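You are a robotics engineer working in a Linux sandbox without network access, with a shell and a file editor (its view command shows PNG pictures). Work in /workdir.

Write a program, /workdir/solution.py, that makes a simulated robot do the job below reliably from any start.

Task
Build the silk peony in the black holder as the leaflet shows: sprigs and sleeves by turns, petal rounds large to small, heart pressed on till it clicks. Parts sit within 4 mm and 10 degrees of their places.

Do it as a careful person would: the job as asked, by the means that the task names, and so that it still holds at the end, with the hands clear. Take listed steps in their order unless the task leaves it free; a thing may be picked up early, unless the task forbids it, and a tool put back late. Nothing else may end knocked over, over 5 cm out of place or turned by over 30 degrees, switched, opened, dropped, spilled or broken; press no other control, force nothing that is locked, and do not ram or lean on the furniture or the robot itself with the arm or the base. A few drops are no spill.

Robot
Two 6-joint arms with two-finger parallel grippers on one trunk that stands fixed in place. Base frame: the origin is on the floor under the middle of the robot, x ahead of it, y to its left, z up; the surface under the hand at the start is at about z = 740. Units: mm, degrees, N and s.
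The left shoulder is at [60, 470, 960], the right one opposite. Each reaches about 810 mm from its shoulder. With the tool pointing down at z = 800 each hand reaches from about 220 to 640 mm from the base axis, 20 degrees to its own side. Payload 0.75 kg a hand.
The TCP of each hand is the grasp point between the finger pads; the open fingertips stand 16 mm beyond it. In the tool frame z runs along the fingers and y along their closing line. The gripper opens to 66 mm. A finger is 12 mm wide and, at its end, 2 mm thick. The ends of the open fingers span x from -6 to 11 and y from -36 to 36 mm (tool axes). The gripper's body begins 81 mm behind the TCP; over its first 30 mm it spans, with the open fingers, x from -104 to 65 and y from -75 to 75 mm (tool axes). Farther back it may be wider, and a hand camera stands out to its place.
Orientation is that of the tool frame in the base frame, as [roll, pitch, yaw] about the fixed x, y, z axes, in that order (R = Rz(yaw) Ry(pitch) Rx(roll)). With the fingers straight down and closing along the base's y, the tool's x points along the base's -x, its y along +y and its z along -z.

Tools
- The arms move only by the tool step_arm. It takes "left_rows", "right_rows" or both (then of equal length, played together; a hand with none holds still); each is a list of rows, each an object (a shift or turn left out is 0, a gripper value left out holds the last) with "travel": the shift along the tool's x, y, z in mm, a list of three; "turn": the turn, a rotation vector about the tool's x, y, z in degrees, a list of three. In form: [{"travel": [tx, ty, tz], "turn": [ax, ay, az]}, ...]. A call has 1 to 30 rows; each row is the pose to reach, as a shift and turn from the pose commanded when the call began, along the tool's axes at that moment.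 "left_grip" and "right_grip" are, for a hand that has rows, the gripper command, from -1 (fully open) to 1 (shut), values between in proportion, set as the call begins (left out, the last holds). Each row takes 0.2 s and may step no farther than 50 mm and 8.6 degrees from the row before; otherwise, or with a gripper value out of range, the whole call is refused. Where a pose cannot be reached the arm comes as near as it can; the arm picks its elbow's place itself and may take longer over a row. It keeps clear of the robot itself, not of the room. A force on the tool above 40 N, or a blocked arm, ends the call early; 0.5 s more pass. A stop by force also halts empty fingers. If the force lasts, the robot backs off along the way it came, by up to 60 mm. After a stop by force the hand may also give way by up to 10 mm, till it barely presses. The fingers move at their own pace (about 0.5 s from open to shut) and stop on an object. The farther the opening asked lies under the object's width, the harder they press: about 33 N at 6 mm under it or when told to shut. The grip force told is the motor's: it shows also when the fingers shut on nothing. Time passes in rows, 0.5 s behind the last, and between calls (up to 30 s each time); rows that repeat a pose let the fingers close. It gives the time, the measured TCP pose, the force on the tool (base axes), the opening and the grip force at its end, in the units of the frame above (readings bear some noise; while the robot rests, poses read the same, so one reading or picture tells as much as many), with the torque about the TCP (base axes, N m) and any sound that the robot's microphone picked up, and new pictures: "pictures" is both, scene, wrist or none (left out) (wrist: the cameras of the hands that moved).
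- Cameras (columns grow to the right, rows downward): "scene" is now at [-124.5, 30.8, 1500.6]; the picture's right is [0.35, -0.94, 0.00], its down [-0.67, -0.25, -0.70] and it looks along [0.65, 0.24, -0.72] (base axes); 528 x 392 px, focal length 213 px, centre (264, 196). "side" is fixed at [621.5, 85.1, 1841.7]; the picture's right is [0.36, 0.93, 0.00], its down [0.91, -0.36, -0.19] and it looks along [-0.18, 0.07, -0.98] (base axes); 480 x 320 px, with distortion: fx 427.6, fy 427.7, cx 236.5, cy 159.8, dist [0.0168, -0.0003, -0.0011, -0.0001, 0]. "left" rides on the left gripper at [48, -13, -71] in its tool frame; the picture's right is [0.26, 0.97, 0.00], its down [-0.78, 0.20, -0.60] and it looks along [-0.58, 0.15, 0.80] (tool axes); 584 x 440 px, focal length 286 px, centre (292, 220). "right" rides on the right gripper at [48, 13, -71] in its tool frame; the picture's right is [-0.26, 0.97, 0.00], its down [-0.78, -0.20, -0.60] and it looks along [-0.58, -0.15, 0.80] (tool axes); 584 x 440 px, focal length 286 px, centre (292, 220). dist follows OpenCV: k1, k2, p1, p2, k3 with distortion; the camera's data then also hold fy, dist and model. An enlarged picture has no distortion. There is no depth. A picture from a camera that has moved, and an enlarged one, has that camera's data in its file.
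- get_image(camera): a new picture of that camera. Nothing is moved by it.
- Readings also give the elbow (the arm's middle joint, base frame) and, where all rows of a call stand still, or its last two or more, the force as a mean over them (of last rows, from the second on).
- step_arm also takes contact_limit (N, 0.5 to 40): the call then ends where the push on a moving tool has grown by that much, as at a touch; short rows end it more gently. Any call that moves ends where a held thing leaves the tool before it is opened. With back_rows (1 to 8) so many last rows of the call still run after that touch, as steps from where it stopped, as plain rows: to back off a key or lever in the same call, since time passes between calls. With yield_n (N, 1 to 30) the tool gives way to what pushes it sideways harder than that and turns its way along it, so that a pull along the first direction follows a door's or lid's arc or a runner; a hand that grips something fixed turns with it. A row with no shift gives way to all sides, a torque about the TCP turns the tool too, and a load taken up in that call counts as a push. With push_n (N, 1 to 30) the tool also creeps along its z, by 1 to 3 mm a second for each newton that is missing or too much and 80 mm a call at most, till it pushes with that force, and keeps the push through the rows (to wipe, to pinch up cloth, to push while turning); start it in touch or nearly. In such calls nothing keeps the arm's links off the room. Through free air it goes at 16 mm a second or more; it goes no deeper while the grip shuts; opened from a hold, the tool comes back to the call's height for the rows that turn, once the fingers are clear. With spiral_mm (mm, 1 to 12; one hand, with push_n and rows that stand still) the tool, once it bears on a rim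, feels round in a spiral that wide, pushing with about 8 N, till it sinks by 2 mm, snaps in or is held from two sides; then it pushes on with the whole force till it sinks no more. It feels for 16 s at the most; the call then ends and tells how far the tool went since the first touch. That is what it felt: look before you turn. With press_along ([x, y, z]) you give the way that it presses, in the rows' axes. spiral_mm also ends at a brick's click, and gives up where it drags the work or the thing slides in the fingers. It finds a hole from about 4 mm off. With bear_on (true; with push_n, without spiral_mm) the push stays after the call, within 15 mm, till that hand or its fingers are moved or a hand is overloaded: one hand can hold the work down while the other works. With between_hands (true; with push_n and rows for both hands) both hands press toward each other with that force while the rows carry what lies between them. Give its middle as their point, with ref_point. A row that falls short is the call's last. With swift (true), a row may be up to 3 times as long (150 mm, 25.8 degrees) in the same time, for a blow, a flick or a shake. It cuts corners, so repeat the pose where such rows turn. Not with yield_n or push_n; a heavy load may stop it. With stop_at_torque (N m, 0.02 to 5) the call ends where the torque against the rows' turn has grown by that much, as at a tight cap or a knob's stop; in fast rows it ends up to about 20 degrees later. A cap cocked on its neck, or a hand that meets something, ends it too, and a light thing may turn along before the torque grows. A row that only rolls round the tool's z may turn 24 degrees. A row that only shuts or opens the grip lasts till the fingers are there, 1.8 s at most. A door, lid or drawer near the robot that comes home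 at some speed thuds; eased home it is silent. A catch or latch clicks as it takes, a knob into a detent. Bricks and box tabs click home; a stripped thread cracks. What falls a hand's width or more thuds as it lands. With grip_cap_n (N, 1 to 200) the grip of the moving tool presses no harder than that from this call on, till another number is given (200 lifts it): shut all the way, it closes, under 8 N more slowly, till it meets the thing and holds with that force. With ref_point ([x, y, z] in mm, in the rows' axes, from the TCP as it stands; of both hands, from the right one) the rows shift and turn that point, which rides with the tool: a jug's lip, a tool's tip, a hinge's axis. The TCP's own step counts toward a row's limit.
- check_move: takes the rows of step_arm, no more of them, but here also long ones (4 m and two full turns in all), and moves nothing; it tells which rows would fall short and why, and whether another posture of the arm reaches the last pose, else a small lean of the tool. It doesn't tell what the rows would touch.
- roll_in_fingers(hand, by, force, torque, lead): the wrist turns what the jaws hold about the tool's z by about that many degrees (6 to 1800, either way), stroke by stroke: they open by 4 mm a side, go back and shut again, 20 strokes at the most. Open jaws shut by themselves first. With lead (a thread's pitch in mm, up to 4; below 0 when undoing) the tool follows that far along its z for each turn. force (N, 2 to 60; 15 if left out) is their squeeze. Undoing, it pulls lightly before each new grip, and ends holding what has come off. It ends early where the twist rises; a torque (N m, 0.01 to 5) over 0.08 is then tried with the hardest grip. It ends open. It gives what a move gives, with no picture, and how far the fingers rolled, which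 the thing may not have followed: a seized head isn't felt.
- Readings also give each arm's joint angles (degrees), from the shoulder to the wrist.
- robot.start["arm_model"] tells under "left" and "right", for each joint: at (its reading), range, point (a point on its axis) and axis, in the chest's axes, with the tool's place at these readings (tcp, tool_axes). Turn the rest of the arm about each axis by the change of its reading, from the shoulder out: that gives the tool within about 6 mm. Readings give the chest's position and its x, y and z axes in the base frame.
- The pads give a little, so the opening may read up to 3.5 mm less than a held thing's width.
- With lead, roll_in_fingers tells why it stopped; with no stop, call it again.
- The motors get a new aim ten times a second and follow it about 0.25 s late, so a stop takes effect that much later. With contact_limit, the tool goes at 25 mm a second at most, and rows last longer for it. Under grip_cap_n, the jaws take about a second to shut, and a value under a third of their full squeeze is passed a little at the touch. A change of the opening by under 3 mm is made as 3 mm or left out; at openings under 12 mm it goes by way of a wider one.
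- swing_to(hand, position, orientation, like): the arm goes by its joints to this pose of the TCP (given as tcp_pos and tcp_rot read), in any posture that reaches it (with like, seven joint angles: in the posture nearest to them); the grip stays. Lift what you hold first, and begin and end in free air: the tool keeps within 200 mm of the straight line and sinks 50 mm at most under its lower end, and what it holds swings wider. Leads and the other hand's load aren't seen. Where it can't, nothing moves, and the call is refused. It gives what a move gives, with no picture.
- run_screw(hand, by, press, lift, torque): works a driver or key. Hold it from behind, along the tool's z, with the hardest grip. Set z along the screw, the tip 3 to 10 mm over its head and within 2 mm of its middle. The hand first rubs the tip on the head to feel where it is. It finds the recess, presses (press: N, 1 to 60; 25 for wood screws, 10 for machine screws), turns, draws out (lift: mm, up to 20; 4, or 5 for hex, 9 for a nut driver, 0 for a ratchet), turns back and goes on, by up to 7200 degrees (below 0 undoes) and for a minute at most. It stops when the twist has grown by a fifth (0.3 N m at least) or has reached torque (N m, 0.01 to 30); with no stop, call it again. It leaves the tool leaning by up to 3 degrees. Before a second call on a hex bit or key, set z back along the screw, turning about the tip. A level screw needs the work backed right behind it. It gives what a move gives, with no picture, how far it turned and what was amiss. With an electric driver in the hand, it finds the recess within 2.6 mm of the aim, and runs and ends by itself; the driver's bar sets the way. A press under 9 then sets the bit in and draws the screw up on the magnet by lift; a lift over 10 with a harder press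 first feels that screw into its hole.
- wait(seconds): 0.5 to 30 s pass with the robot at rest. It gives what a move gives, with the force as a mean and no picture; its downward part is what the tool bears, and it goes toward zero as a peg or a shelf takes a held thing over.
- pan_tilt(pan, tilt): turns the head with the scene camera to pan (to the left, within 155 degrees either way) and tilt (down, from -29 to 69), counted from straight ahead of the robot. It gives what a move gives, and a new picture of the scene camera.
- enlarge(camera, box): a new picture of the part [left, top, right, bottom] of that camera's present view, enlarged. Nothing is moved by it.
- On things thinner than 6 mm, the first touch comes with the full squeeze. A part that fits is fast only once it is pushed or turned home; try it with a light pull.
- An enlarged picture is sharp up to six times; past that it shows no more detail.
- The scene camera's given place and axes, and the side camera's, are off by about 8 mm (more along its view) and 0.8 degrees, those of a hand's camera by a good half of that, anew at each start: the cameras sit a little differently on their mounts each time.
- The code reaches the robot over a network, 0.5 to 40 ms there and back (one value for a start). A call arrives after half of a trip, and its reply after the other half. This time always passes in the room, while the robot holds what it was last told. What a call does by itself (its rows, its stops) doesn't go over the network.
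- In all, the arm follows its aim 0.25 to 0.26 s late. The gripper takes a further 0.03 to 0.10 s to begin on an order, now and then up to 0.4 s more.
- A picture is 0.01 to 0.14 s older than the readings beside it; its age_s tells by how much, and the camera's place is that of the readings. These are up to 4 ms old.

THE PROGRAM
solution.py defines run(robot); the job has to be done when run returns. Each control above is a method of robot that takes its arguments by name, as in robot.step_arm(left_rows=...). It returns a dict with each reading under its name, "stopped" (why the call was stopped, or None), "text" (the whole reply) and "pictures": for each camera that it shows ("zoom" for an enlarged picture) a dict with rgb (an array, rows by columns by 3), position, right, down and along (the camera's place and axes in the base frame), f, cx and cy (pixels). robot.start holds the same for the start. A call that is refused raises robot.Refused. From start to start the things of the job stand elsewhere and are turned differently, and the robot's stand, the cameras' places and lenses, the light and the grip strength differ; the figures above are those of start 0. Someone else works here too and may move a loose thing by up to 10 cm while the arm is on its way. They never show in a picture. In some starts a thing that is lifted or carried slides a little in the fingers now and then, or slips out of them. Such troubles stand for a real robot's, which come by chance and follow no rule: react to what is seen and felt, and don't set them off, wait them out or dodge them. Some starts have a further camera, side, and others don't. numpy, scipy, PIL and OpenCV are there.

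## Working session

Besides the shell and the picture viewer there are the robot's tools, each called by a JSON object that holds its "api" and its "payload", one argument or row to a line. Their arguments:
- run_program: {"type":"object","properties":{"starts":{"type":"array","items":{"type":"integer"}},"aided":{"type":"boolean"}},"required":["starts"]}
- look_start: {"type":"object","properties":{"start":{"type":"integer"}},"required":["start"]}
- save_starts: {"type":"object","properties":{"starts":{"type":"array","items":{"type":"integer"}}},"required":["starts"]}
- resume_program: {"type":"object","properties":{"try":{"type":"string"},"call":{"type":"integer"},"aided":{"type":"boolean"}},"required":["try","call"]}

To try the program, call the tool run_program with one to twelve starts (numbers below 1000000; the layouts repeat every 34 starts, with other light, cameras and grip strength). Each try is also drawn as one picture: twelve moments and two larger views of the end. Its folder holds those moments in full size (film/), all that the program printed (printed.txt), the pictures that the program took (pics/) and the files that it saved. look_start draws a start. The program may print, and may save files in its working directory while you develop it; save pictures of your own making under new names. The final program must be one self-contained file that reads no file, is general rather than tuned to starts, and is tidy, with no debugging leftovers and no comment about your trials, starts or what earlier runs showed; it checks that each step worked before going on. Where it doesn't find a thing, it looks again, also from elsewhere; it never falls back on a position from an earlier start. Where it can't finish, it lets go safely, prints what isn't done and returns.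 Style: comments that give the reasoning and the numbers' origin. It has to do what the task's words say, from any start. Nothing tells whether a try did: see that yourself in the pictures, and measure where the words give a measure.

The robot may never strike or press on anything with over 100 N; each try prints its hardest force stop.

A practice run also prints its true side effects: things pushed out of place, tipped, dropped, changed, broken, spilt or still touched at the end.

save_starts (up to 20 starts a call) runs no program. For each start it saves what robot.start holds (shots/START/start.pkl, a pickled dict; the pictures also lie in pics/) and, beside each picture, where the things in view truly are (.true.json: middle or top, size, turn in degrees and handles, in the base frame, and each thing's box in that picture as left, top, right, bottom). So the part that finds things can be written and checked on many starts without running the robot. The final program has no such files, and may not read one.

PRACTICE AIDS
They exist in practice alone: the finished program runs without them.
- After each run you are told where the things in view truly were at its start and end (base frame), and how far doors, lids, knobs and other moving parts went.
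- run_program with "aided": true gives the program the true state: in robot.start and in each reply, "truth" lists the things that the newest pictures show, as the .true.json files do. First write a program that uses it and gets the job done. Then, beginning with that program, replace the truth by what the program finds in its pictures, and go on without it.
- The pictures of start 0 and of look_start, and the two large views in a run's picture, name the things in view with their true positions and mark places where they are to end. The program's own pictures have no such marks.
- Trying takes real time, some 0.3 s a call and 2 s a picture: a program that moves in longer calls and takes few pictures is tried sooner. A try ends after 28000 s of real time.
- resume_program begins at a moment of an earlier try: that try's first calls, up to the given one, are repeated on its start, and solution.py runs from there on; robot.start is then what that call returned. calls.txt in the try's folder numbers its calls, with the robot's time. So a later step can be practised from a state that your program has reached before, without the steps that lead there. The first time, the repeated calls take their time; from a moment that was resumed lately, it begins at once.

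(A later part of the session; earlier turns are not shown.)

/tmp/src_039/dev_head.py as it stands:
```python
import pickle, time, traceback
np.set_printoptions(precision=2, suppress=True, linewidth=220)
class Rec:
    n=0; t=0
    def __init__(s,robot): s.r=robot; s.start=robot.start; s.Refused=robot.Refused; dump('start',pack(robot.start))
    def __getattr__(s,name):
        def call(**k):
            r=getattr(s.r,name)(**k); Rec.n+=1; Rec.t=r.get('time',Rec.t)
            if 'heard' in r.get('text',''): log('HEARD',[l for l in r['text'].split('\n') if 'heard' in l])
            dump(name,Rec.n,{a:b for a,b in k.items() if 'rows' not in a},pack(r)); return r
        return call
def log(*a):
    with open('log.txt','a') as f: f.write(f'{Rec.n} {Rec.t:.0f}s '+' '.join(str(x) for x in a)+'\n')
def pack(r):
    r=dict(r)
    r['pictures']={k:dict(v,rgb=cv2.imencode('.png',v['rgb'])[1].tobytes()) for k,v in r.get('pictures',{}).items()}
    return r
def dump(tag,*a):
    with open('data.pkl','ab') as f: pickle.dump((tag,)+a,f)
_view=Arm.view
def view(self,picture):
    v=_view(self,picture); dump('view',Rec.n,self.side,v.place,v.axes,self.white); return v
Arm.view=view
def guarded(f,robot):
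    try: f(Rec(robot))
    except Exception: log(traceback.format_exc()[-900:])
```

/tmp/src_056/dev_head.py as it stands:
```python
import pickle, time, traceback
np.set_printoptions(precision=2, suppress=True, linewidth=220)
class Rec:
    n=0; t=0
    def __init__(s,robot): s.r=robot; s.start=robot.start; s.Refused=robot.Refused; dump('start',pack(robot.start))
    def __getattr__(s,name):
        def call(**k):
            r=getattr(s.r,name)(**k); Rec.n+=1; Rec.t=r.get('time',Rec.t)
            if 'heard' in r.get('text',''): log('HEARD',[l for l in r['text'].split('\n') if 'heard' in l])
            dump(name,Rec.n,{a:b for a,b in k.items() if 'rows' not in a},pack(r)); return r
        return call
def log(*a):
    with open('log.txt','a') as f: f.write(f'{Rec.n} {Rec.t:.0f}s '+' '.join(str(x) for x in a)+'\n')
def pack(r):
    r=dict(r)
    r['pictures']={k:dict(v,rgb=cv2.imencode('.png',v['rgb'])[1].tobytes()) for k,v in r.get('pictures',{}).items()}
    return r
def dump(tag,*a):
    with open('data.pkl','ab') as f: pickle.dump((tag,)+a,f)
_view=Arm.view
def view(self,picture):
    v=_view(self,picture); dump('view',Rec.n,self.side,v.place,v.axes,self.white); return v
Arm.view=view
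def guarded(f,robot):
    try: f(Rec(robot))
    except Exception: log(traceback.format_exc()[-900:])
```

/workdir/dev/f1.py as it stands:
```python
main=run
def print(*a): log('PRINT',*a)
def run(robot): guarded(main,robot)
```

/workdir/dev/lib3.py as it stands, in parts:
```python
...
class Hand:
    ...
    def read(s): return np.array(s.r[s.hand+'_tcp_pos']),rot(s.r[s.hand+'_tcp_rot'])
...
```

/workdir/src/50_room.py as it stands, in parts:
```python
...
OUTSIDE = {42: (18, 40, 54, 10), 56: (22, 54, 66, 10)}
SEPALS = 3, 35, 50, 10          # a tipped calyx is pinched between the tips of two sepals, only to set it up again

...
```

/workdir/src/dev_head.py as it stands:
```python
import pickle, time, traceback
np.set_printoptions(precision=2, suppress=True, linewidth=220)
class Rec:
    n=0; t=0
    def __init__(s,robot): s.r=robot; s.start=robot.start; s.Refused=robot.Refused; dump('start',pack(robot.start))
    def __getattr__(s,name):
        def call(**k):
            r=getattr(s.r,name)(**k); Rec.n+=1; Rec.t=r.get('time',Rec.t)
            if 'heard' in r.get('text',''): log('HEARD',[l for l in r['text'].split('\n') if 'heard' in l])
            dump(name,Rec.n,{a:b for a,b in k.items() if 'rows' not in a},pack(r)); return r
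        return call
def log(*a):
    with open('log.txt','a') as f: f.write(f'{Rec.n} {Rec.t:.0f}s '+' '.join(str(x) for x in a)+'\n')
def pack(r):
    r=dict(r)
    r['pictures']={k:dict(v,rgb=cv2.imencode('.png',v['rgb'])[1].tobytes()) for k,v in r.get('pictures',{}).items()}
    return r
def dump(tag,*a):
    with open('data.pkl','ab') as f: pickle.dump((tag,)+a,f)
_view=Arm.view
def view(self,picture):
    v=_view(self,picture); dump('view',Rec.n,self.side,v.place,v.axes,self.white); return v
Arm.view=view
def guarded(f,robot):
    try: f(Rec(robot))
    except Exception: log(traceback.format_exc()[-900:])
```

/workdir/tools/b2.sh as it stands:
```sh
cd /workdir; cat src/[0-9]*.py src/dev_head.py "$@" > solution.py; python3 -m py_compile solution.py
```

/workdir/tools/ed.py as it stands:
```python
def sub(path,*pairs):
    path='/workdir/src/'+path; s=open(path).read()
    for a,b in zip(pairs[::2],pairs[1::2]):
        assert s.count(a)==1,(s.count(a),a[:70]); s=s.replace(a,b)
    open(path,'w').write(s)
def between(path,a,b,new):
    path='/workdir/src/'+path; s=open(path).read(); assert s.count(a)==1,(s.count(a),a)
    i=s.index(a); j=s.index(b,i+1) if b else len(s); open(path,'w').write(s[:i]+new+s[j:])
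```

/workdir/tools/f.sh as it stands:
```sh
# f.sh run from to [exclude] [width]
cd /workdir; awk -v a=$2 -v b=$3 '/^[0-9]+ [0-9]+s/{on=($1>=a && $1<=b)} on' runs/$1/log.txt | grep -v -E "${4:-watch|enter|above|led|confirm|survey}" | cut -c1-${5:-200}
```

```bash
cd /workdir; python3 - <<'E'
exec(open('tools/ed.py').read())
sub('50_room.py','''SEPALS = 3, 35, 50, 10 ''','''SEPALS = 3, 30, 50, 10 ''')
E
sh tools/b2.sh dev/r.py dev/r3.py
```

```text
(no output)
```

{"api": "resume_program", "payload": {
  "try": "058_start161",
  "call": 873
}}

```text
start 161: the program ran to its end; ended at 1382 s after 98 calls; force stops 0; side effects: none; picture: runs/062_start161/film.png
truly, at the start (base frame, mm): stem holder middle [479.0, 44.0, 760.0], turned 54.0 degrees; flower stem middle [364.0, 86.0, 757.0], turned 174.0 degrees; leaf sprig middle [443.0, -295.0, 746.0], turned -90.0 degrees; stem sleeve middle [370.0, -128.0, 759.0], turned -61.0 degrees; leaf sprig middle [509.0, -330.0, 746.0], turned -78.0 degrees; stem sleeve middle [447.0, -144.0, 751.0], turned 47.0 degrees; leaf sprig middle [604.0, -294.0, 746.0], turned -82.0 degrees; stem sleeve middle [334.0, -464.0, 751.0], turned 172.0 degrees; calyx middle [538.0, -260.0, 746.0], turned -179.0 degrees; petal round middle [753.0, 392.0, 747.0], turned -39.0 degrees; petal round middle [489.0, 210.0, 751.0], turned 3.0 degrees; petal round middle [476.0, 350.0, 754.0], turned -35.0 degrees; petal round middle [617.0, 176.0, 754.0], turned -7.0 degrees; petal round middle [638.0, -84.0, 753.0], turned 6.0 degrees; petal round middle [442.0, -86.0, 752.0], turned 21.0 degrees; petal round middle [540.0, -76.0, 750.0], turned 36.0 degrees
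truly, at the end (base frame, mm): stem holder middle [479.0, 44.0, 760.0], turned 54.0 degrees; flower stem middle [479.0, 44.0, 868.0], turned -115.0 degrees; leaf sprig middle [479.0, 44.0, 818.0], turned -58.0 degrees; leaf sprig middle [479.0, 44.0, 849.0], turned 157.0 degrees; stem sleeve middle [479.0, 44.0, 863.0], turned 56.0 degrees; leaf sprig middle [479.0, 44.0, 879.0], turned 17.0 degrees; stem sleeve middle [480.0, 44.0, 894.0], turned -69.0 degrees; calyx middle [480.0, 44.0, 911.0], turned -22.0 degrees; petal round middle [753.0, 392.0, 747.0], turned -39.0 degrees; petal round middle [489.0, 210.0, 751.0], turned 3.0 degrees; petal round middle [476.0, 353.0, 754.0], turned -40.0 degrees; petal round middle [617.0, 176.0, 754.0], turned -7.0 degrees; petal round middle [638.0, -84.0, 753.0], turned 6.0 degrees; petal round middle [393.0, 306.0, 752.0], turned 34.0 degrees; petal round middle [540.0, -76.0, 750.0], turned 36.0 degrees; stamen ring middle [376.0, 251.0, 748.0], turned 18.0 degrees
```

```bash
cd /workdir; sh tools/f.sh 062_start161 0 300 "watch|enter|travel|opened|survey" 200 | head -60; cat tools/dry.sh; cat tools/s.sh
```

```text
18 1258s outline calyx [346.46 -40.82 743.85] [ 0.25 -0.87  0.43] 0.7782443644056218
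18 1258s inspect calyx [346.46 -40.82 743.85] [  9.06  -8.13 -18.15] 0.7782443644056218
18 1258s relocate calyx right [339.5  -34.64 753.34] [ 433. -120.  752.] 46.17385545077941
24 1272s outline calyx [339.65 -35.1  772.2 ] [ 0.13 -0.76  0.63] 0.7755786032972977
24 1272s inspect calyx [339.65 -35.1  772.2 ] [ 0.15 -0.46 18.86] 0.7755786032972977
33 1280s down [-0.97  0.15  1.09] [ 0.74 -0.12 -0.11] [3.8 3.6 5.5 3.4 5.2 5.2 4.9 4.3 2.9]
34 1283s gripped calyx 28.8 -80.29756923718726 -30 [-0.31  0.   -0.95] [ 5.81  0.   14.81]
43 1296s down [-2.38 -0.95 -1.61] [ 1.42 -1.06  0.05] [ 4.8  4.1  4.7  4.7  4.3  4.2 12.4]
51 1312s outline calyx [ 424.01 -113.4   761.47] [0.02 0.03 1.  ] 0.7284274176110531
51 1312s inspect calyx [ 434.84 -118.19  752.27] [1.84 1.81 0.27] 0.0010685293593667578
61 1322s down [-1.02  1.85 -2.4 ] [-1.35 -1.31  0.25] [4.7 5.2 4.4 6.4 6.3 8.1 6.9 9.7 5.3 4.7]
62 1323s gripped calyx 12.2 -27.6987869980599 43 [-0.7  -0.   -0.71] [13.78  0.   21.15]
74 1349s sight calyx mouth [ 0.2  -1.09  0.17] 0.04 end [ 0.98 -1.69  0.08] 0.01
85 1364s above 4 [0.34 0.09 0.11]
94 1374s led 78.5 [-0.61 -0.29 77.98]
98 1382s confirm ('calyx', 0) 22.5
98 1382s DONE
cd /workdir; export OMP_NUM_THREADS=1 OPENBLAS_NUM_THREADS=1
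echo "$@" | tr ' ' '\n' | timeout 570 xargs -P2 -n1 timeout 200 python3 -W ignore tools/dry.py 2>&1 | cut -c1-200
# summary of a batch
cd /workdir; for d in runs/$1_*; do echo "== $d: $(grep -c gripped $d/log.txt) grips, last $(grep confirm $d/log.txt | tail -1 | cut -d' ' -f4-)"; grep -E "TROUBLE|Error|Trouble:|DONE|PRINT|HEARD|SHORT|NOT" $d/log.txt | grep -v 'raise ' | cut -c1-${3:-150} | tail -n ${2:-8}; done
```

```bash
cd /workdir; sh tools/dry.sh 0 1 2 3 4 5 6 7 8 9 10 11 12 13 14 15 16 17 18 19 21 22 28 31 32 2>&1 | tail -40
```

```text
0 ok takes 25 draws 0 blocked ['42 mm', '70 mm'] troubles [] tilt>33: 3 26s
1 ok takes 26 draws 1 blocked ['70 mm'] troubles [] tilt>33: 2 28s
2 ok takes 26 draws 0 blocked [] troubles [] tilt>33: 11 25s
3 ok takes 24 draws 0 blocked [] troubles [] tilt>33: 3 29s
5 ok takes 25 draws 0 blocked [] troubles [] tilt>33: 0 24s
4 ok takes 29 draws 0 blocked ['42 mm', 'sleev', 'sprig'] troubles [] tilt>33: 2 56s
6 ok takes 25 draws 0 blocked ['70 mm', 'stame'] troubles [] tilt>33: 1 27s
8 ok takes 27 draws 1 blocked ['70 mm', 'sleev'] troubles [] tilt>33: 2 31s
7 ok takes 28 draws 0 blocked ['70 mm', '84 mm'] troubles [] tilt>33: 3 43s
9 ok takes 23 draws 1 blocked ['70 mm'] troubles [] tilt>33: 2 22s
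10 ok takes 24 draws 1 blocked ['70 mm'] troubles [] tilt>33: 5 24s
12 ok takes 24 draws 1 blocked ['70 mm'] troubles [] tilt>33: 3 26s
11 ok takes 29 draws 0 blocked ['70 mm', 'sleev', 'sprig'] troubles [] tilt>33: 4 49s
13 ok takes 25 draws 0 blocked ['70 mm'] troubles [] tilt>33: 10 30s
15 ok takes 25 draws 0 blocked ['sprig'] troubles [] tilt>33: 3 29s
14 ok takes 31 draws 0 blocked ['70 mm', 'sprig'] troubles [] tilt>33: 12 61s
16 ok takes 27 draws 1 blocked ['70 mm', 'stame'] troubles [] tilt>33: 2 33s
17 ok takes 25 draws 0 blocked [] troubles [] tilt>33: 10 22s
19 ok takes 24 draws 1 blocked ['70 mm', 'sleev', 'stame'] troubles [] tilt>33: 4 27s
18 ok takes 30 draws 0 blocked ['70 mm', 'sprig'] troubles [] tilt>33: 5 50s
21 ok takes 25 draws 1 blocked ['70 mm', 'stame'] troubles [] tilt>33: 3 28s
22 ok takes 25 draws 1 blocked ['70 mm', '84 mm'] troubles [] tilt>33: 5 26s
28 ok takes 25 draws 1 blocked ['70 mm', 'sprig'] troubles [] tilt>33: 16 30s
31 ok takes 26 draws 0 blocked [] troubles [] tilt>33: 16 28s
32 ok takes 25 draws 1 blocked ['70 mm'] troubles [] tilt>33: 10 29s
```

```bash
cd /workdir; cat src/10_base.py src/20_arm.py
```

```text
import copy
import itertools
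import re

import cv2
import numpy as np
from scipy import ndimage
from scipy.optimize import least_squares
from scipy.spatial import cKDTree
from scipy.spatial.transform import Rotation

TABLE = 740.0
UP = np.array([0.0, 0.0, 1.0])


class Trouble(Exception):
    """A step that could not be done; the text says which and why."""


# ------------------------------------------------------------------ geometry

def turn(vector):
    """Rotation matrix (or matrices) of a rotation vector in degrees."""
    return Rotation.from_rotvec(np.array(vector, float), degrees=True).as_matrix()


def turn_of(matrix):
    return Rotation.from_matrix(matrix).as_rotvec(degrees=True)


def norm(vector):
    return np.linalg.norm(vector, axis=-1)


def unit(vector):
    return np.asarray(vector, float) / norm(vector)[..., None]


def heading(azimuth):
    return np.array([np.cos(np.radians(azimuth)), np.sin(np.radians(azimuth)), 0.0])


def azimuth_of(vector):
    return np.degrees(np.arctan2(vector[1], vector[0]))


def wrap(angle, period=360.0):
    return (angle + period / 2) % period - period / 2


def at_height(point, z):
    return np.array([point[0], point[1], z], float)


def lean(yaw, tilt):
    """Tool axes with the fingers down and leaning toward the azimuth yaw, the hand camera behind them."""
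    return turn([0, 0, yaw]) @ turn([0, -tilt, 0]) @ np.diag([-1.0, 1.0, -1.0])


# ---------------------------------------------------------------- kinematics
# Link lengths and joint ranges are those of robot.start["arm_model"]; the third of its seven joints is locked.

SHOULDER = {"left": np.array([60.0, 470.0, 960.0]), "right": np.array([60.0, -470.0, 960.0])}
MIRROR = {"left": -1.0, "right": 1.0}
UPPER_ARM = np.array([60.0, 0.0, 300.0])
FOREARM, HAND = 300.0, 200.0
FLANGE = np.array([[0, 0, 1.0], [0, 1, 0], [-1, 0, 0]])
# The elbow is straight at 11 degrees; 22 costs only 3 mm of reach and leaves room to correct.
JOINT_LOW = np.array([-165.0, -95.0, 22.0, -160.0, -100.0, -160.0])
JOINT_HIGH = np.array([165.0, 68.5, 160.0, 160.0, 120.0, 160.0])


def about(axis, angle):
    """Rotation matrices about a coordinate axis, for an array of angles."""
    cos, sin = np.cos(np.radians(angle)), np.sin(np.radians(angle))
    i, j = (axis + 1) % 3, (axis + 2) % 3
    matrix = np.zeros(np.shape(angle) + (3, 3))
    matrix[..., axis, axis] = 1
    matrix[..., i, i] = matrix[..., j, j] = cos
    matrix[..., i, j], matrix[..., j, i] = -sin, sin
    return matrix


def forward(side, joints):
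    """TCP, tool axes, wrist and elbow for one set of joint angles or for an array of them."""
    q, mirror = np.moveaxis(np.asarray(joints, float), -1, 0), MIRROR[side]
    axes = about(2, mirror * q[0]) @ about(1, q[1])
    elbow = SHOULDER[side] + axes @ UPPER_ARM
    axes = axes @ about(1, q[2] - 90)
    wrist = elbow + FOREARM * axes[..., 0]
    axes = axes @ about(0, mirror * q[3]) @ about(1, q[4]) @ about(0, mirror * q[5])
    return wrist + HAND * axes[..., 0], axes @ FLANGE, wrist, elbow


def inverse(side, tcp, axes, near=None):
    """Joint angles, elbow up; the wrist is bent down unless near asks otherwise. Too far gives a straight elbow."""
    mirror, upper = MIRROR[side], norm(UPPER_ARM)
    wrist = tcp - HAND * axes[:, 2] - SHOULDER[side]
    waist = azimuth_of(wrist)
    bend = np.arccos(np.clip((wrist @ wrist - upper ** 2 - FOREARM ** 2) / (2 * upper * FOREARM), -1, 1))
    kink = np.arctan2(UPPER_ARM[0], UPPER_ARM[2])
    inner = np.arctan2(FOREARM * np.sin(bend), upper + FOREARM * np.cos(bend))
    shoulder = np.degrees(np.arctan2(norm(wrist[:2]), wrist[2]) - inner - kink)
    elbow = np.degrees(bend + kink)
    rest = (about(2, waist) @ about(1, shoulder + elbow - 90)).T @ axes @ FLANGE.T
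    roll, pitch, spin = np.degrees([np.arctan2(rest[1, 0], -rest[2, 0]), np.arccos(np.clip(rest[0, 0], -1, 1)),
                                    np.arctan2(rest[0, 1], rest[0, 2])])
    plain = np.array([mirror * waist, shoulder, elbow, mirror * roll, pitch, mirror * spin])
    flipped = np.r_[plain[:3], wrap(plain[3] + 180), -pitch, wrap(plain[5] + 180)]
    if near is not None and norm(flipped - near) < norm(plain - near):
        return flipped
    return plain


# ------------------------------------------------------------------ pictures

class View:
    """A picture with the best known place of its camera."""

    def __init__(self, picture, place, axes):
        self.covered, self.joints = None, 0     # of a hand's camera: mask of the fingers, and the arm's joint angles
        self.rgb, self.focal = picture["rgb"], picture["f"]
        self.centre = np.array([picture["cx"], picture["cy"]]) - 0.5     # pixel middles count from 0
        self.place, self.axes = place, axes
        self.size = np.array(self.rgb.shape[1::-1])

    def depth(self, points):
        return (points - self.place) @ self.axes[:, 2]

    def pixel(self, points):
        local = (np.asarray(points, float) - self.place) @ self.axes
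        return self.centre + self.focal * local[..., :2] / np.maximum(local[..., 2:], 1.0)

    def ray(self, pixel):
        flat = (np.asarray(pixel, float) - self.centre) / self.focal
        return unit(np.concatenate([flat, np.ones_like(flat[..., :1])], -1) @ self.axes.T)

    def on_level(self, pixel, z):
        ray = self.ray(pixel)
        return self.place + ray * ((z - self.place[2]) / ray[..., 2:])

    def clear(self, pixel):
        return 1 if self.covered is None else 1 - cv2.remap(self.covered.astype(np.uint8), pixel, None, cv2.INTER_NEAREST)

    def shows(self, points, margin=0):
        pixel = self.pixel(points)
        return ((pixel >= margin) & (pixel <= self.size - 1 - margin)).all(-1)


def told_pose(picture):
    axes = np.array([picture["right"], picture["down"], picture["along"]], float).T
    return np.array(picture["position"], float), Rotation.from_matrix(axes).as_matrix()


def enlarge_box(view, point, width):
    """A box of the picture's own shape round point, about width mm wide there; six times is the sharp limit."""
    half = view.size / 2 * np.clip(width * view.focal / view.depth(point) / view.size[0], 1 / 6, 1)
    middle = np.clip(view.pixel(point), half, view.size - half)
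    return [int(round(v)) for v in np.r_[middle - half, middle + half]]


# ---------------------------------------------------------------------- arms

def true_chain(side, joints, errors):
    """forward() with the arm's errors: six joint offsets, then the shift and the turn of its foot."""
    tcp, axes, wrist, elbow = forward(side, joints + errors[:6])
    foot, shoulder = turn(errors[9:12]), SHOULDER[side]
    tcp, wrist, elbow = ((point - shoulder) @ foot.T + shoulder + errors[6:9] for point in (tcp, wrist, elbow))
    return tcp, foot @ axes, wrist, elbow


class Link:
    """The robot, its last reply that had readings, and whether a click has been heard with no pop after it."""

    def __init__(self, robot):
        self.robot, self.reply, self.clicked = robot, robot.start, False

    def move(self, control, **arguments):
        self.reply = getattr(self.robot, control)(**arguments)
        if sound := re.search("heard:.*(snap|click|pop)", self.reply["text"]):
            self.clicked = sound[1] != "pop"
        return self.reply


class Arm:
    """One arm. Poses in and out are true ones; errors (see calibrate) leads from the readings to them."""

    def __init__(self, link, side):
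        self.link, self.robot, self.side = link, link.robot, side
        self.errors = np.zeros(18)          # 12 for true_chain, then the shift and turn of the camera on the hand
        self.command = self.read()          # rows count from the commanded pose, so it is followed here
        self.load = np.zeros((0, 3))        # points on what the hand holds, in tool axes
        self.white = self.covered = self.corners = None     # see calibrate
        tcp, axes = self.command
        place, camera = told_pose(self.robot.start["pictures"][side])
        self.mount = axes.T @ (place - tcp), axes.T @ camera

    def value(self, name):
        return self.link.reply[f"{self.side}_{name}"]

    def read(self):
        angles = Rotation.from_euler("xyz", self.value("tcp_rot"), degrees=True)
        return np.array(self.value("tcp_pos"), float), angles.as_matrix()

    def joints(self, pose=None):
        """Joint angles of a read pose, which is told more finely than the angles are."""
        return inverse(self.side, *(pose or self.read()), np.delete(self.value("joint angles"), 2))

    def pose(self):
        return true_chain(self.side, self.joints(), self.errors)[:2]

    def point(self, offset):
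        tcp, axes = self.pose()
        return tcp + axes @ offset

    def outward(self, point):
        return heading(azimuth_of(point - SHOULDER[self.side]))

    def opening(self):
        return self.value("gripper_width")

    def solve(self, tcp, axes):
        """The joint readings for a true pose; None if it is out of reach or the wrist would be nearly straight."""
        foot, shoulder = turn(self.errors[9:12]), SHOULDER[self.side]
        tcp = foot.T @ (tcp - self.errors[6:9] - shoulder) + shoulder
        joints = inverse(self.side, tcp, foot.T @ axes) - self.errors[:6]
        return joints if (joints > JOINT_LOW).all() and (joints < JOINT_HIGH).all() and joints[4] > 12 else None

    def camera_on_hand(self, errors):
        return self.mount[0] + errors[12:15], turn(errors[15:18]) @ self.mount[1]

    def camera(self, joints, errors=None):
        errors = self.errors if errors is None else errors
        (tcp, axes), (place, turned) = true_chain(self.side, joints, errors)[:2], self.camera_on_hand(errors)
        return tcp + axes @ place, axes @ turned

    def sees(self, joints, points, margin=2):
        """Whether the camera would show all the points in that posture, so many pixels off its fingers and its edge."""
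        picture, fingers = self.robot.start["pictures"][self.side], finger_points(self.opening())
        view, hand = View(picture, *self.camera(joints)), View(picture, *self.camera_on_hand(self.errors))
        outlines = [cv2.convexHull(hand.pixel(fingers[way * fingers[:, 1] > 0]).astype(np.float32)) for way in (-1, 1)]
        return view.shows(points, margin).all() and all(cv2.pointPolygonTest(outline, pixel.tolist(), True) < -margin
                                                        for outline in outlines for pixel in view.pixel(points))

    def view(self, picture):
        place, camera = told_pose(picture)
        axes = camera @ self.mount[1].T
        joints = self.joints((place - axes @ self.mount[0], axes))
        view = View(picture, *self.camera(joints))
        view.joints = joints
        return view

    def look(self, point=None, width=None):
        """A new picture of the hand's camera; with point and width, enlarged to that many mm round the point."""
        if point is None:
            return self.view(self.robot.get_image(camera=self.side)["pictures"][self.side])
        whole = View(self.robot.start["pictures"][self.side], *self.camera(self.joints()))
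        return self.view(self.robot.enlarge(camera=self.side, box=enlarge_box(whole, point, width))["pictures"]["zoom"])

    def play(self, poses, grip=None, **options):
        """Command these read poses, one a row."""
        for first in range(0, len(poses), 30):
            (tcp, axes), rows = self.command, poses[first:first + 30]
            options[f"{self.side}_rows"] = [{"travel": (axes.T @ (p - tcp)).tolist(), "turn": turn_of(axes.T @ a).tolist()} for p, a in rows]
            if grip is not None:
                options[f"{self.side}_grip"] = grip
            reply = self.link.move("step_arm", **options)
            if reply["stopped"] or "out of reach" in reply["text"]:     # a row that falls short is the call's last
                log("SHORT", len(rows), re.findall(r"out of reach.*", reply["text"]))
                self.command = self.read()
                raise Trouble(f"the {self.side} arm stopped short: {reply['stopped'] or 'out of reach'}")
            self.command = rows[-1]

    def settle(self):
        """After a stop the commanded pose is known only roughly; a move to an absolute pose makes it exact again."""
        tcp, axes = self.command
        angles = Rotation.from_matrix(axes).as_euler("xyz", degrees=True)
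        self.link.move("swing_to", hand=self.side, position=tcp.tolist(), orientation=angles.tolist(), like=self.value("joint angles"))

    def follow(self, corners, pace=40):
        """Go straight in joint space through the corners, at most pace mm and 7 degrees a row, easing in and out."""
        corners = np.array([self.joints(self.command), *corners])
        fine = np.concatenate([np.linspace(a, b, 40) for a, b in zip(corners, corners[1:])])
        tcp, axes = forward(self.side, fine)[:2]
        steps = np.maximum(norm(np.diff(tcp, axis=0)) / pace, norm(turn_of(axes[:-1].transpose(0, 2, 1) @ axes[1:])) / 7)
        along = np.r_[0, np.cumsum(steps)]
        speeds = np.r_[0.3, 0.6, np.ones(int(max(0, np.ceil(along[-1] - 1.9)))), 0.6, 0.3, 0.1]
        marks = np.cumsum(speeds) / speeds.sum() * along[-1]
        rows = np.stack([np.interp(marks, along, column) for column in fine.T], -1)
        self.play(list(zip(*forward(self.side, rows)[:2])))

    def shift(self, travel, rotation=(0, 0, 0), pace=10, **options):
        """Move the command by a shift and a turn (base axes), never to where the elbow would be straight."""
        tcp, axes = self.command
        travel, rotation = np.asarray(travel, float), np.asarray(rotation, float)
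        count = int(max(1, np.ceil(norm(travel) / pace), np.ceil(norm(rotation) / 5)))
        poses = []
        for part in np.arange(1, count + 1) / count:
            place, turned = tcp + travel * part, turn(rotation * part) @ axes
            wrist = place - HAND * turned[:, 2] - SHOULDER[self.side]
            poses.append((place - unit(wrist) * max(0, norm(wrist) - 605), turned))
        self.play(poses, **options)

    def leave(self, travel):
        """Move by travel from where the tool is, whatever lead the command has built up."""
        self.shift(travel + (self.read()[0] - self.command[0]) * UP, pace=14)

    def set_opening(self, width, **options):
        self.play([self.command], grip=1 - width / 33, **options)

    def approach(self, offset, point, axes=None, **options):
        """Shift the command by what the tool point offset still lacks to point; the joints' lag carries over."""
        tcp, now = self.pose()
        axes = now if axes is None else axes
        self.shift(point - tcp - axes @ offset, turn_of(axes @ now.T), **options)
        return point - self.point(offset)
```

```bash
cd /workdir; sed -n 110,300p src/30_survey.py; cat src/40_calibrate.py
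```

```text
class Chart:
    """A level plane as a grid, rows along x and columns along y, on which pictures are seen from straight above."""

    def __init__(self, low, high, z, step=1.0):
        self.low, self.step = at_height(low, z), step
        x, y = np.meshgrid(np.arange(low[0], high[0], step), np.arange(low[1], high[1], step), indexing="ij")
        self.points, self.shape = np.stack([x, y, np.full(x.shape, z)], -1), x.shape

    def point(self, cell):
        return self.low + self.step * np.r_[cell, 0]

    def cell(self, points):
        return (np.asarray(points)[..., :2] - self.low[:2]) / self.step

    def index(self, points):
        return tuple(np.moveaxis(np.clip(np.rint(self.cell(points)), 0, np.array(self.shape) - 1).astype(int), -1, 0))

    def draw(self, views):
        """The pictures, which share one eye, blended; and where there is any."""
        total, weights = np.zeros(self.shape + (3,), np.float32), np.zeros(self.shape, np.float32)
        for view in views:
            pixel = view.pixel(self.points).astype(np.float32)
            weight = np.clip(np.minimum(pixel, view.size - 1 - pixel).min(-1), 0, 30) * view.clear(pixel)
            total += cv2.remap(view.rgb.astype(np.float32), pixel, None, cv2.INTER_LINEAR) * weight[..., None]
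            weights += weight
        return total / np.maximum(weights, 1e-6)[..., None], weights > 0

    def outline(self, points, eye=None):
        """Mask of the convex outline of points in space, as it appears from eye, or from straight above."""
        if eye is not None:
            points = eye + (points - eye) * (self.low[2] - eye[2]) / np.minimum(points[:, 2:] - eye[2], -10)
        corners = cv2.convexHull(np.rint(self.cell(points)[:, ::-1] * 16).astype(np.int32))
        return cv2.fillConvexPoly(np.zeros(self.shape, np.uint8), corners, 1, shift=4) > 0


def circle(middle, radius, count=24):
    angles = np.arange(count) * 2 * np.pi / count
    return middle + radius * np.column_stack([np.cos(angles), np.sin(angles), np.zeros(count)])


def cylinder(middle, radius, low, high):
    return np.r_[circle(at_height(middle, low), radius), circle(at_height(middle, high), radius)]


# -------------------------------------------------------------------- survey

class Survey:
    """The parts that the pictures of one eye show, found by colour and shape on a 1 mm chart of the table."""

    def __init__(self, views, white, flower=None):
        self.chart = chart = Chart((190, -570), (890, 680), TABLE + 7)
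        self.eye = views[0].place
        rgb, self.seen = chart.draw(views)
        self.colours = colours = Colours(rgb, white)
        if flower is not None:
            self.seen &= ~chart.outline(flower, self.eye)
        # The leaflets show flowers too. They, and the wall, are bright and bluer than the table.
        paper = self.seen & (colours.blue - colours.red > 0.075) & (colours.strength < 0.25) & (colours.light > -0.45)
        self.paper = np.zeros(chart.shape, bool)
        for cells in blobs(~grown(~paper, 1), 5000):
            self.paper[tuple(cells.T)] = True
        self.paper = ndimage.binary_fill_holes(~grown(~grown(self.paper, 25), 22))
        self.open = self.seen & ~self.paper
        self.green = colours["green"] & self.open
        self.parts = []
        for find in (self.find_rounds, self.find_holder, self.find_sprigs, self.find_stem, self.find_small):
            self.parts += find()

    def point(self, cell, z):
        """The point at height z that appears in this cell."""
        way = self.chart.point(cell) - self.eye
        return self.eye + way * (z - self.eye[2]) / way[2]

    def hides(self, part):
        """Whether a part that was not found would be out of sight, or partly so, where it last stood."""
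        outline = self.chart.outline(cylinder(part.top, 20, TABLE, part.top[2]), self.eye)
        found = any(other.kind == part.kind and norm(other.top - part.top) < 25 for other in self.parts)
        return not found and not self.seen[outline].all()

    def find_rounds(self):
        """Pale green hubs in pink. The width is taken across the line of sight, where the cup's height does not add."""
        colours, chart, rounds = self.colours, self.chart, []
        around = mean_over(colours["pink"], disc(18, 12))
        score = mean_over(colours["lime"] | colours["green"], disc(6.5)) * (around > 0.6) * self.open
        for cell in peaks(score, 0.3, 25):
            top = self.point(cell, TABLE + HUB_HEIGHT["round"])
            pink = np.median(colours.red[chart.index(circle(top, 16))])
            away = azimuth_of(top - self.eye)
            cup = ndimage.label(~grown(~grown(colours.red > min(0.5 * pink, 0.45), 2), 2))[0]
            cells = np.argwhere(cup == np.bincount(cup[chart.index(circle(top, 16))], minlength=2)[1:].argmax() + 1) - cell
            along, across = cells @ heading(away)[:2], cells @ heading(away + 90)[:2]
            across = across[abs(along - 10) < 16]
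            if len(across):
                width = 2 * min(-across.min(), across.max()) if abs(across.min() + across.max()) > 20 else np.ptp(across)
                width = min(CUP_RED, key=lambda w: abs(w + 2 - width) / 10 + abs(np.log((abs(pink) + 0.1) / (CUP_RED[w] + 0.1))) / 0.2)
                rounds.append(Part("round", top, width=width))
        return rounds

    def find_holder(self):
        """The brass ring in black."""
        colours = self.colours
        black = (colours.light < -0.8) & (colours.strength < 0.25)
        score = mean_over(colours["gold"], disc(11.5, 6)) * (mean_over(black, disc(28, 16)) > 0.7) * self.open
        return [Part("holder", self.point(cell, TABLE + 40)) for cell in peaks(score, 0.25, 50)[:1]]

    def find_sprigs(self):
        """Two leaves, about 60 by 30 mm each, that stand out from what is round them."""
        shape = np.zeros((161, 161), np.uint8)
        for column in (42, 118):
            cv2.ellipse(shape, (column, 80), (29, 13), 0, 0, 360, 1, -1)
        kernel = shape / shape.sum()
        band = grown(shape > 0, 11) & ~grown(shape > 0, 5)
        kernel = (kernel - 0.7 * band / band.sum()).astype(np.float32)
        yaws = np.arange(0, 180, 4.0)
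        kernels = [ndimage.rotate(kernel, yaw - 90, reshape=False, order=1) for yaw in yaws]
        scores = np.array([cv2.filter2D(self.green.astype(np.float32), -1, turned) for turned in kernels])
        sprigs = []
        for row, column in peaks(scores.max(0), 0.62, 24):
            best = scores[:, row, column].argmax()
            if (np.pad(self.green, 80)[row:row + 161, column:column + 161] * kernels[best]).sum() > 0.6:    # leaves not yet taken
                sprigs.append(Part("sprig", self.point((row, column), TABLE + 7) + 1.5 * UP, yaws[best]))
                for middle, radius, top in sprigs[-1].discs():
                    self.green &= ~self.chart.outline(cylinder(middle, radius + 4, TABLE, top), self.eye)
        return sprigs

    def find_stem(self):
        """The one long green thing. Its thick foot counts as its hub."""
        thin = self.open & (self.colours.red < -0.1) & (self.colours.blue < -0.1) & grown(self.green, 12)
        for cells in blobs(grown(thin, 4), 1500):
            way = np.linalg.svd(cells - cells.mean(0), full_matrices=False)[2][0]
            along = cells @ way
            if np.ptp(along) > 170 and (cells @ [way[1], -way[0]]).std() < 7:
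                if along.mean() < (along.min() + along.max()) / 2:
                    way, along = -way, -along
                end = self.point(cells.mean(0) + way * (along.max() - 4 - along.mean()), STEM_REST)
                stem = Part("stem", end - np.r_[way, 0] * HUB_HEIGHT["stem"])
                stem.axis = -np.r_[way, 0]
                for middle, radius, top in stem.discs():
                    self.green &= ~self.chart.outline(cylinder(middle, radius + 3, top - 12, top), self.eye)
                return [stem]
        return []

    def find_small(self):
        colours, found = self.colours, []
        free = self.open & ~grown(colours["pink"] & (colours.strength > 0.15), 3)
        for part in self.parts:
            if part.kind in ("round", "holder"):
                free &= ~self.chart.outline(cylinder(part.top, 16, TABLE, part.top[2]), self.eye)
        for kind, mask in (("stamen", colours["gold"]), ("heart", colours["lime"] & (colours.strength > 0.4))):
            score = mean_over(mask & free, disc(9))
            for cell in peaks(score, 0.35, 30)[:1]:
                found.append(Part(kind, at_height(self.point(cell, TABLE + 10), TABLE + HUB_HEIGHT[kind])))
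                self.green &= ~self.chart.outline(circle(self.chart.point(cell), 10))
        for cells in blobs(~grown(~(self.green & free), 1), 70):
            kind = "calyx" if np.linalg.svd(cells - cells.mean(0), compute_uv=False)[1] / np.sqrt(len(cells)) > 4.6 else "sleeve"
            height = HUB_HEIGHT[kind]
            found.append(Part(kind, at_height(self.point(cells.mean(0), TABLE + height / 2), TABLE + height)))
        return found


# --------------------------------------------------------------- calibration

FINGER_CORNERS = np.array([[8.7, -32.8, 15.2], [8.7, 32.8, 15.2]])     # the open pads' corners nearest the camera


def find_fingers(arm, views):
    """The fingers are what is dark in all pictures. Gives their mask and the pixels of their tips' corners."""
    bright = np.sort([view.rgb[..., 1] for view in views], 0)[-2].astype(np.float32)
    limit = 0.25 * np.median(bright[:100]) + 0.75 * np.percentile(bright, 12)
    labels = ndimage.label(bright < 1.3 * limit)[0]
    nominal = View(arm.robot.start["pictures"][arm.side], *arm.mount)
    covered, corners = np.zeros(bright.shape, bool), []
    for corner in FINGER_CORNERS:
        cells = np.argwhere(np.isin(labels, labels[-60:, :120] if corner[1] < 0 else labels[-60:, -120:]) & (labels > 0))
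        covered[tuple(cells.T)] = True
        way = unit(nominal.pixel(corner + [1, -np.sign(corner[1]), 1]) - nominal.pixel(corner))
        cells = cells[norm(cells[:, ::-1] - nominal.pixel(corner)) < 70]
        rough = cells[(cells[:, ::-1] @ way).argmax(), ::-1]
        # Eight times enlarged, the outline at half brightness gives the corner to a fraction of a pixel.
        patch = cv2.resize(cv2.getRectSubPix(bright, (13, 13), rough.astype(float).tolist()), None, fx=8, fy=8, interpolation=cv2.INTER_CUBIC)
        inside = (np.argwhere(patch < np.percentile(patch, (8, 70)).mean())[:, ::-1] - 51.5) / 8
        corners.append(rough + inside[inside @ way > (inside @ way).max() - 0.3].mean(0) + 0.6 * way)
    return grown(covered, 3), np.array(corners)


def adjust(arms, scene, parts, sightings):
    """Bundle adjustment of both arms' errors, the scene camera's and the hubs' places to all sightings of the hubs."""
    # How far off each may be: joint offsets, foot and hand camera of each arm, scene camera, hubs.
    spread = np.r_[np.tile(np.repeat([3, 3, 5, 0.7, 6, 0.6], 3), 2), np.repeat([8, 0.8], 3),
                   np.ravel([[30, 30, 0.1 if part.kind in ("round", "holder") else 6] for part in parts])]
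    guess = np.r_[np.zeros(42), np.ravel([part.top for part in parts])]
    columns = [[np.array(column) for column in zip(*seen)] for seen in sightings]

    def misses(values):
        tops, out = values[42:].reshape(-1, 3), []
        for number, (arm, (which, pixels, focal, joints)) in enumerate(zip(arms + [None], columns)):
            if arm:
                errors = values[18 * number:18 * number + 18]
                place, axes = arm.camera(joints, errors)
                hand = View(arm.robot.start["pictures"][arm.side], *arm.camera_on_hand(errors))
                out.append((hand.pixel(FINGER_CORNERS) - arm.corners).ravel() * 2)
            else:
                place, axes = scene[0] + values[36:39], (turn(values[39:42]) @ scene[1])[None]
            local = ((tops[which] - place)[:, None] @ axes)[:, 0]
            out.append((focal[:, None] * local[:, :2] / local[:, 2:] - pixels).ravel() * 2)     # good to half a pixel
        return np.concatenate(out)

    def fit(start, damped):         # a sighting may be false, so large misses count for less
        return least_squares(lambda values: np.r_[(values - guess) / spread, damped(misses(values))], start, x_scale=spread, ftol=1e-4).x

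    values = fit(fit(np.r_[arms[0].errors, arms[1].errors, guess[36:]], lambda miss: miss / (1 + miss ** 2) ** 0.25), np.arcsinh)
    return values, np.median(abs(misses(values))) / 2


def study_poses(arm, marks, count):
    """Joint angles, as unlike each other as can be, that point the camera at the marks from well above the things."""
    found, sight = [], arm.mount[1] @ unit([0, -0.25, 1])
    for mark, swing, tilt, cant, distance in itertools.product(marks, (-70, -35, 0, 35, 70), (-20, -5, 10), (-18, 0, 18), (210, 330)):
        axes = lean(azimuth_of(mark - SHOULDER[arm.side]) + swing, tilt) @ turn([cant, 0, 0])
        tcp = mark - axes @ (sight * distance + arm.mount[0])
        joints, hull = arm.solve(tcp, axes), tcp + np.r_[BODY, [PAD]] @ axes.T
        if (joints is not None and 30 < joints[2] < 140 and abs(joints[3]) < 70 and joints[4] > 25 and (axes @ sight)[2] < -0.8
                and hull[:, 0].max() < 570 and hull[:, 2].min() > TABLE + 85 and tcp[0] > 260):
            found.append(joints)
    found = np.array(found)
    scaled, chosen = found / found.std(0), [0]
    while len(chosen) < count:
        chosen.append(norm(scaled[:, None] - scaled[chosen]).min(1).argmax())
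    rest, tour = list(found[chosen]), [arm.joints()]
    while rest:
        tour.append(rest.pop(norm(np.array(rest) - tour[-1]).argmin()))
    return tour[1:]


def table_colour(views):
    """Most of the middle of the table is bare."""
    drawn = [Chart((340, -250), (640, 450), TABLE, 8).draw([view]) for view in views]
    return np.median(np.concatenate([rgb[seen] for rgb, seen in drawn]), 0)
```

```bash
cd /workdir; mkdir -p backup; cp -r src backup/src_063; sh tools/b2.sh dev/f1.py; df -h /workdir | tail -1
```

```text
/dev/vda        252G  3.5G   78G   5% /
```

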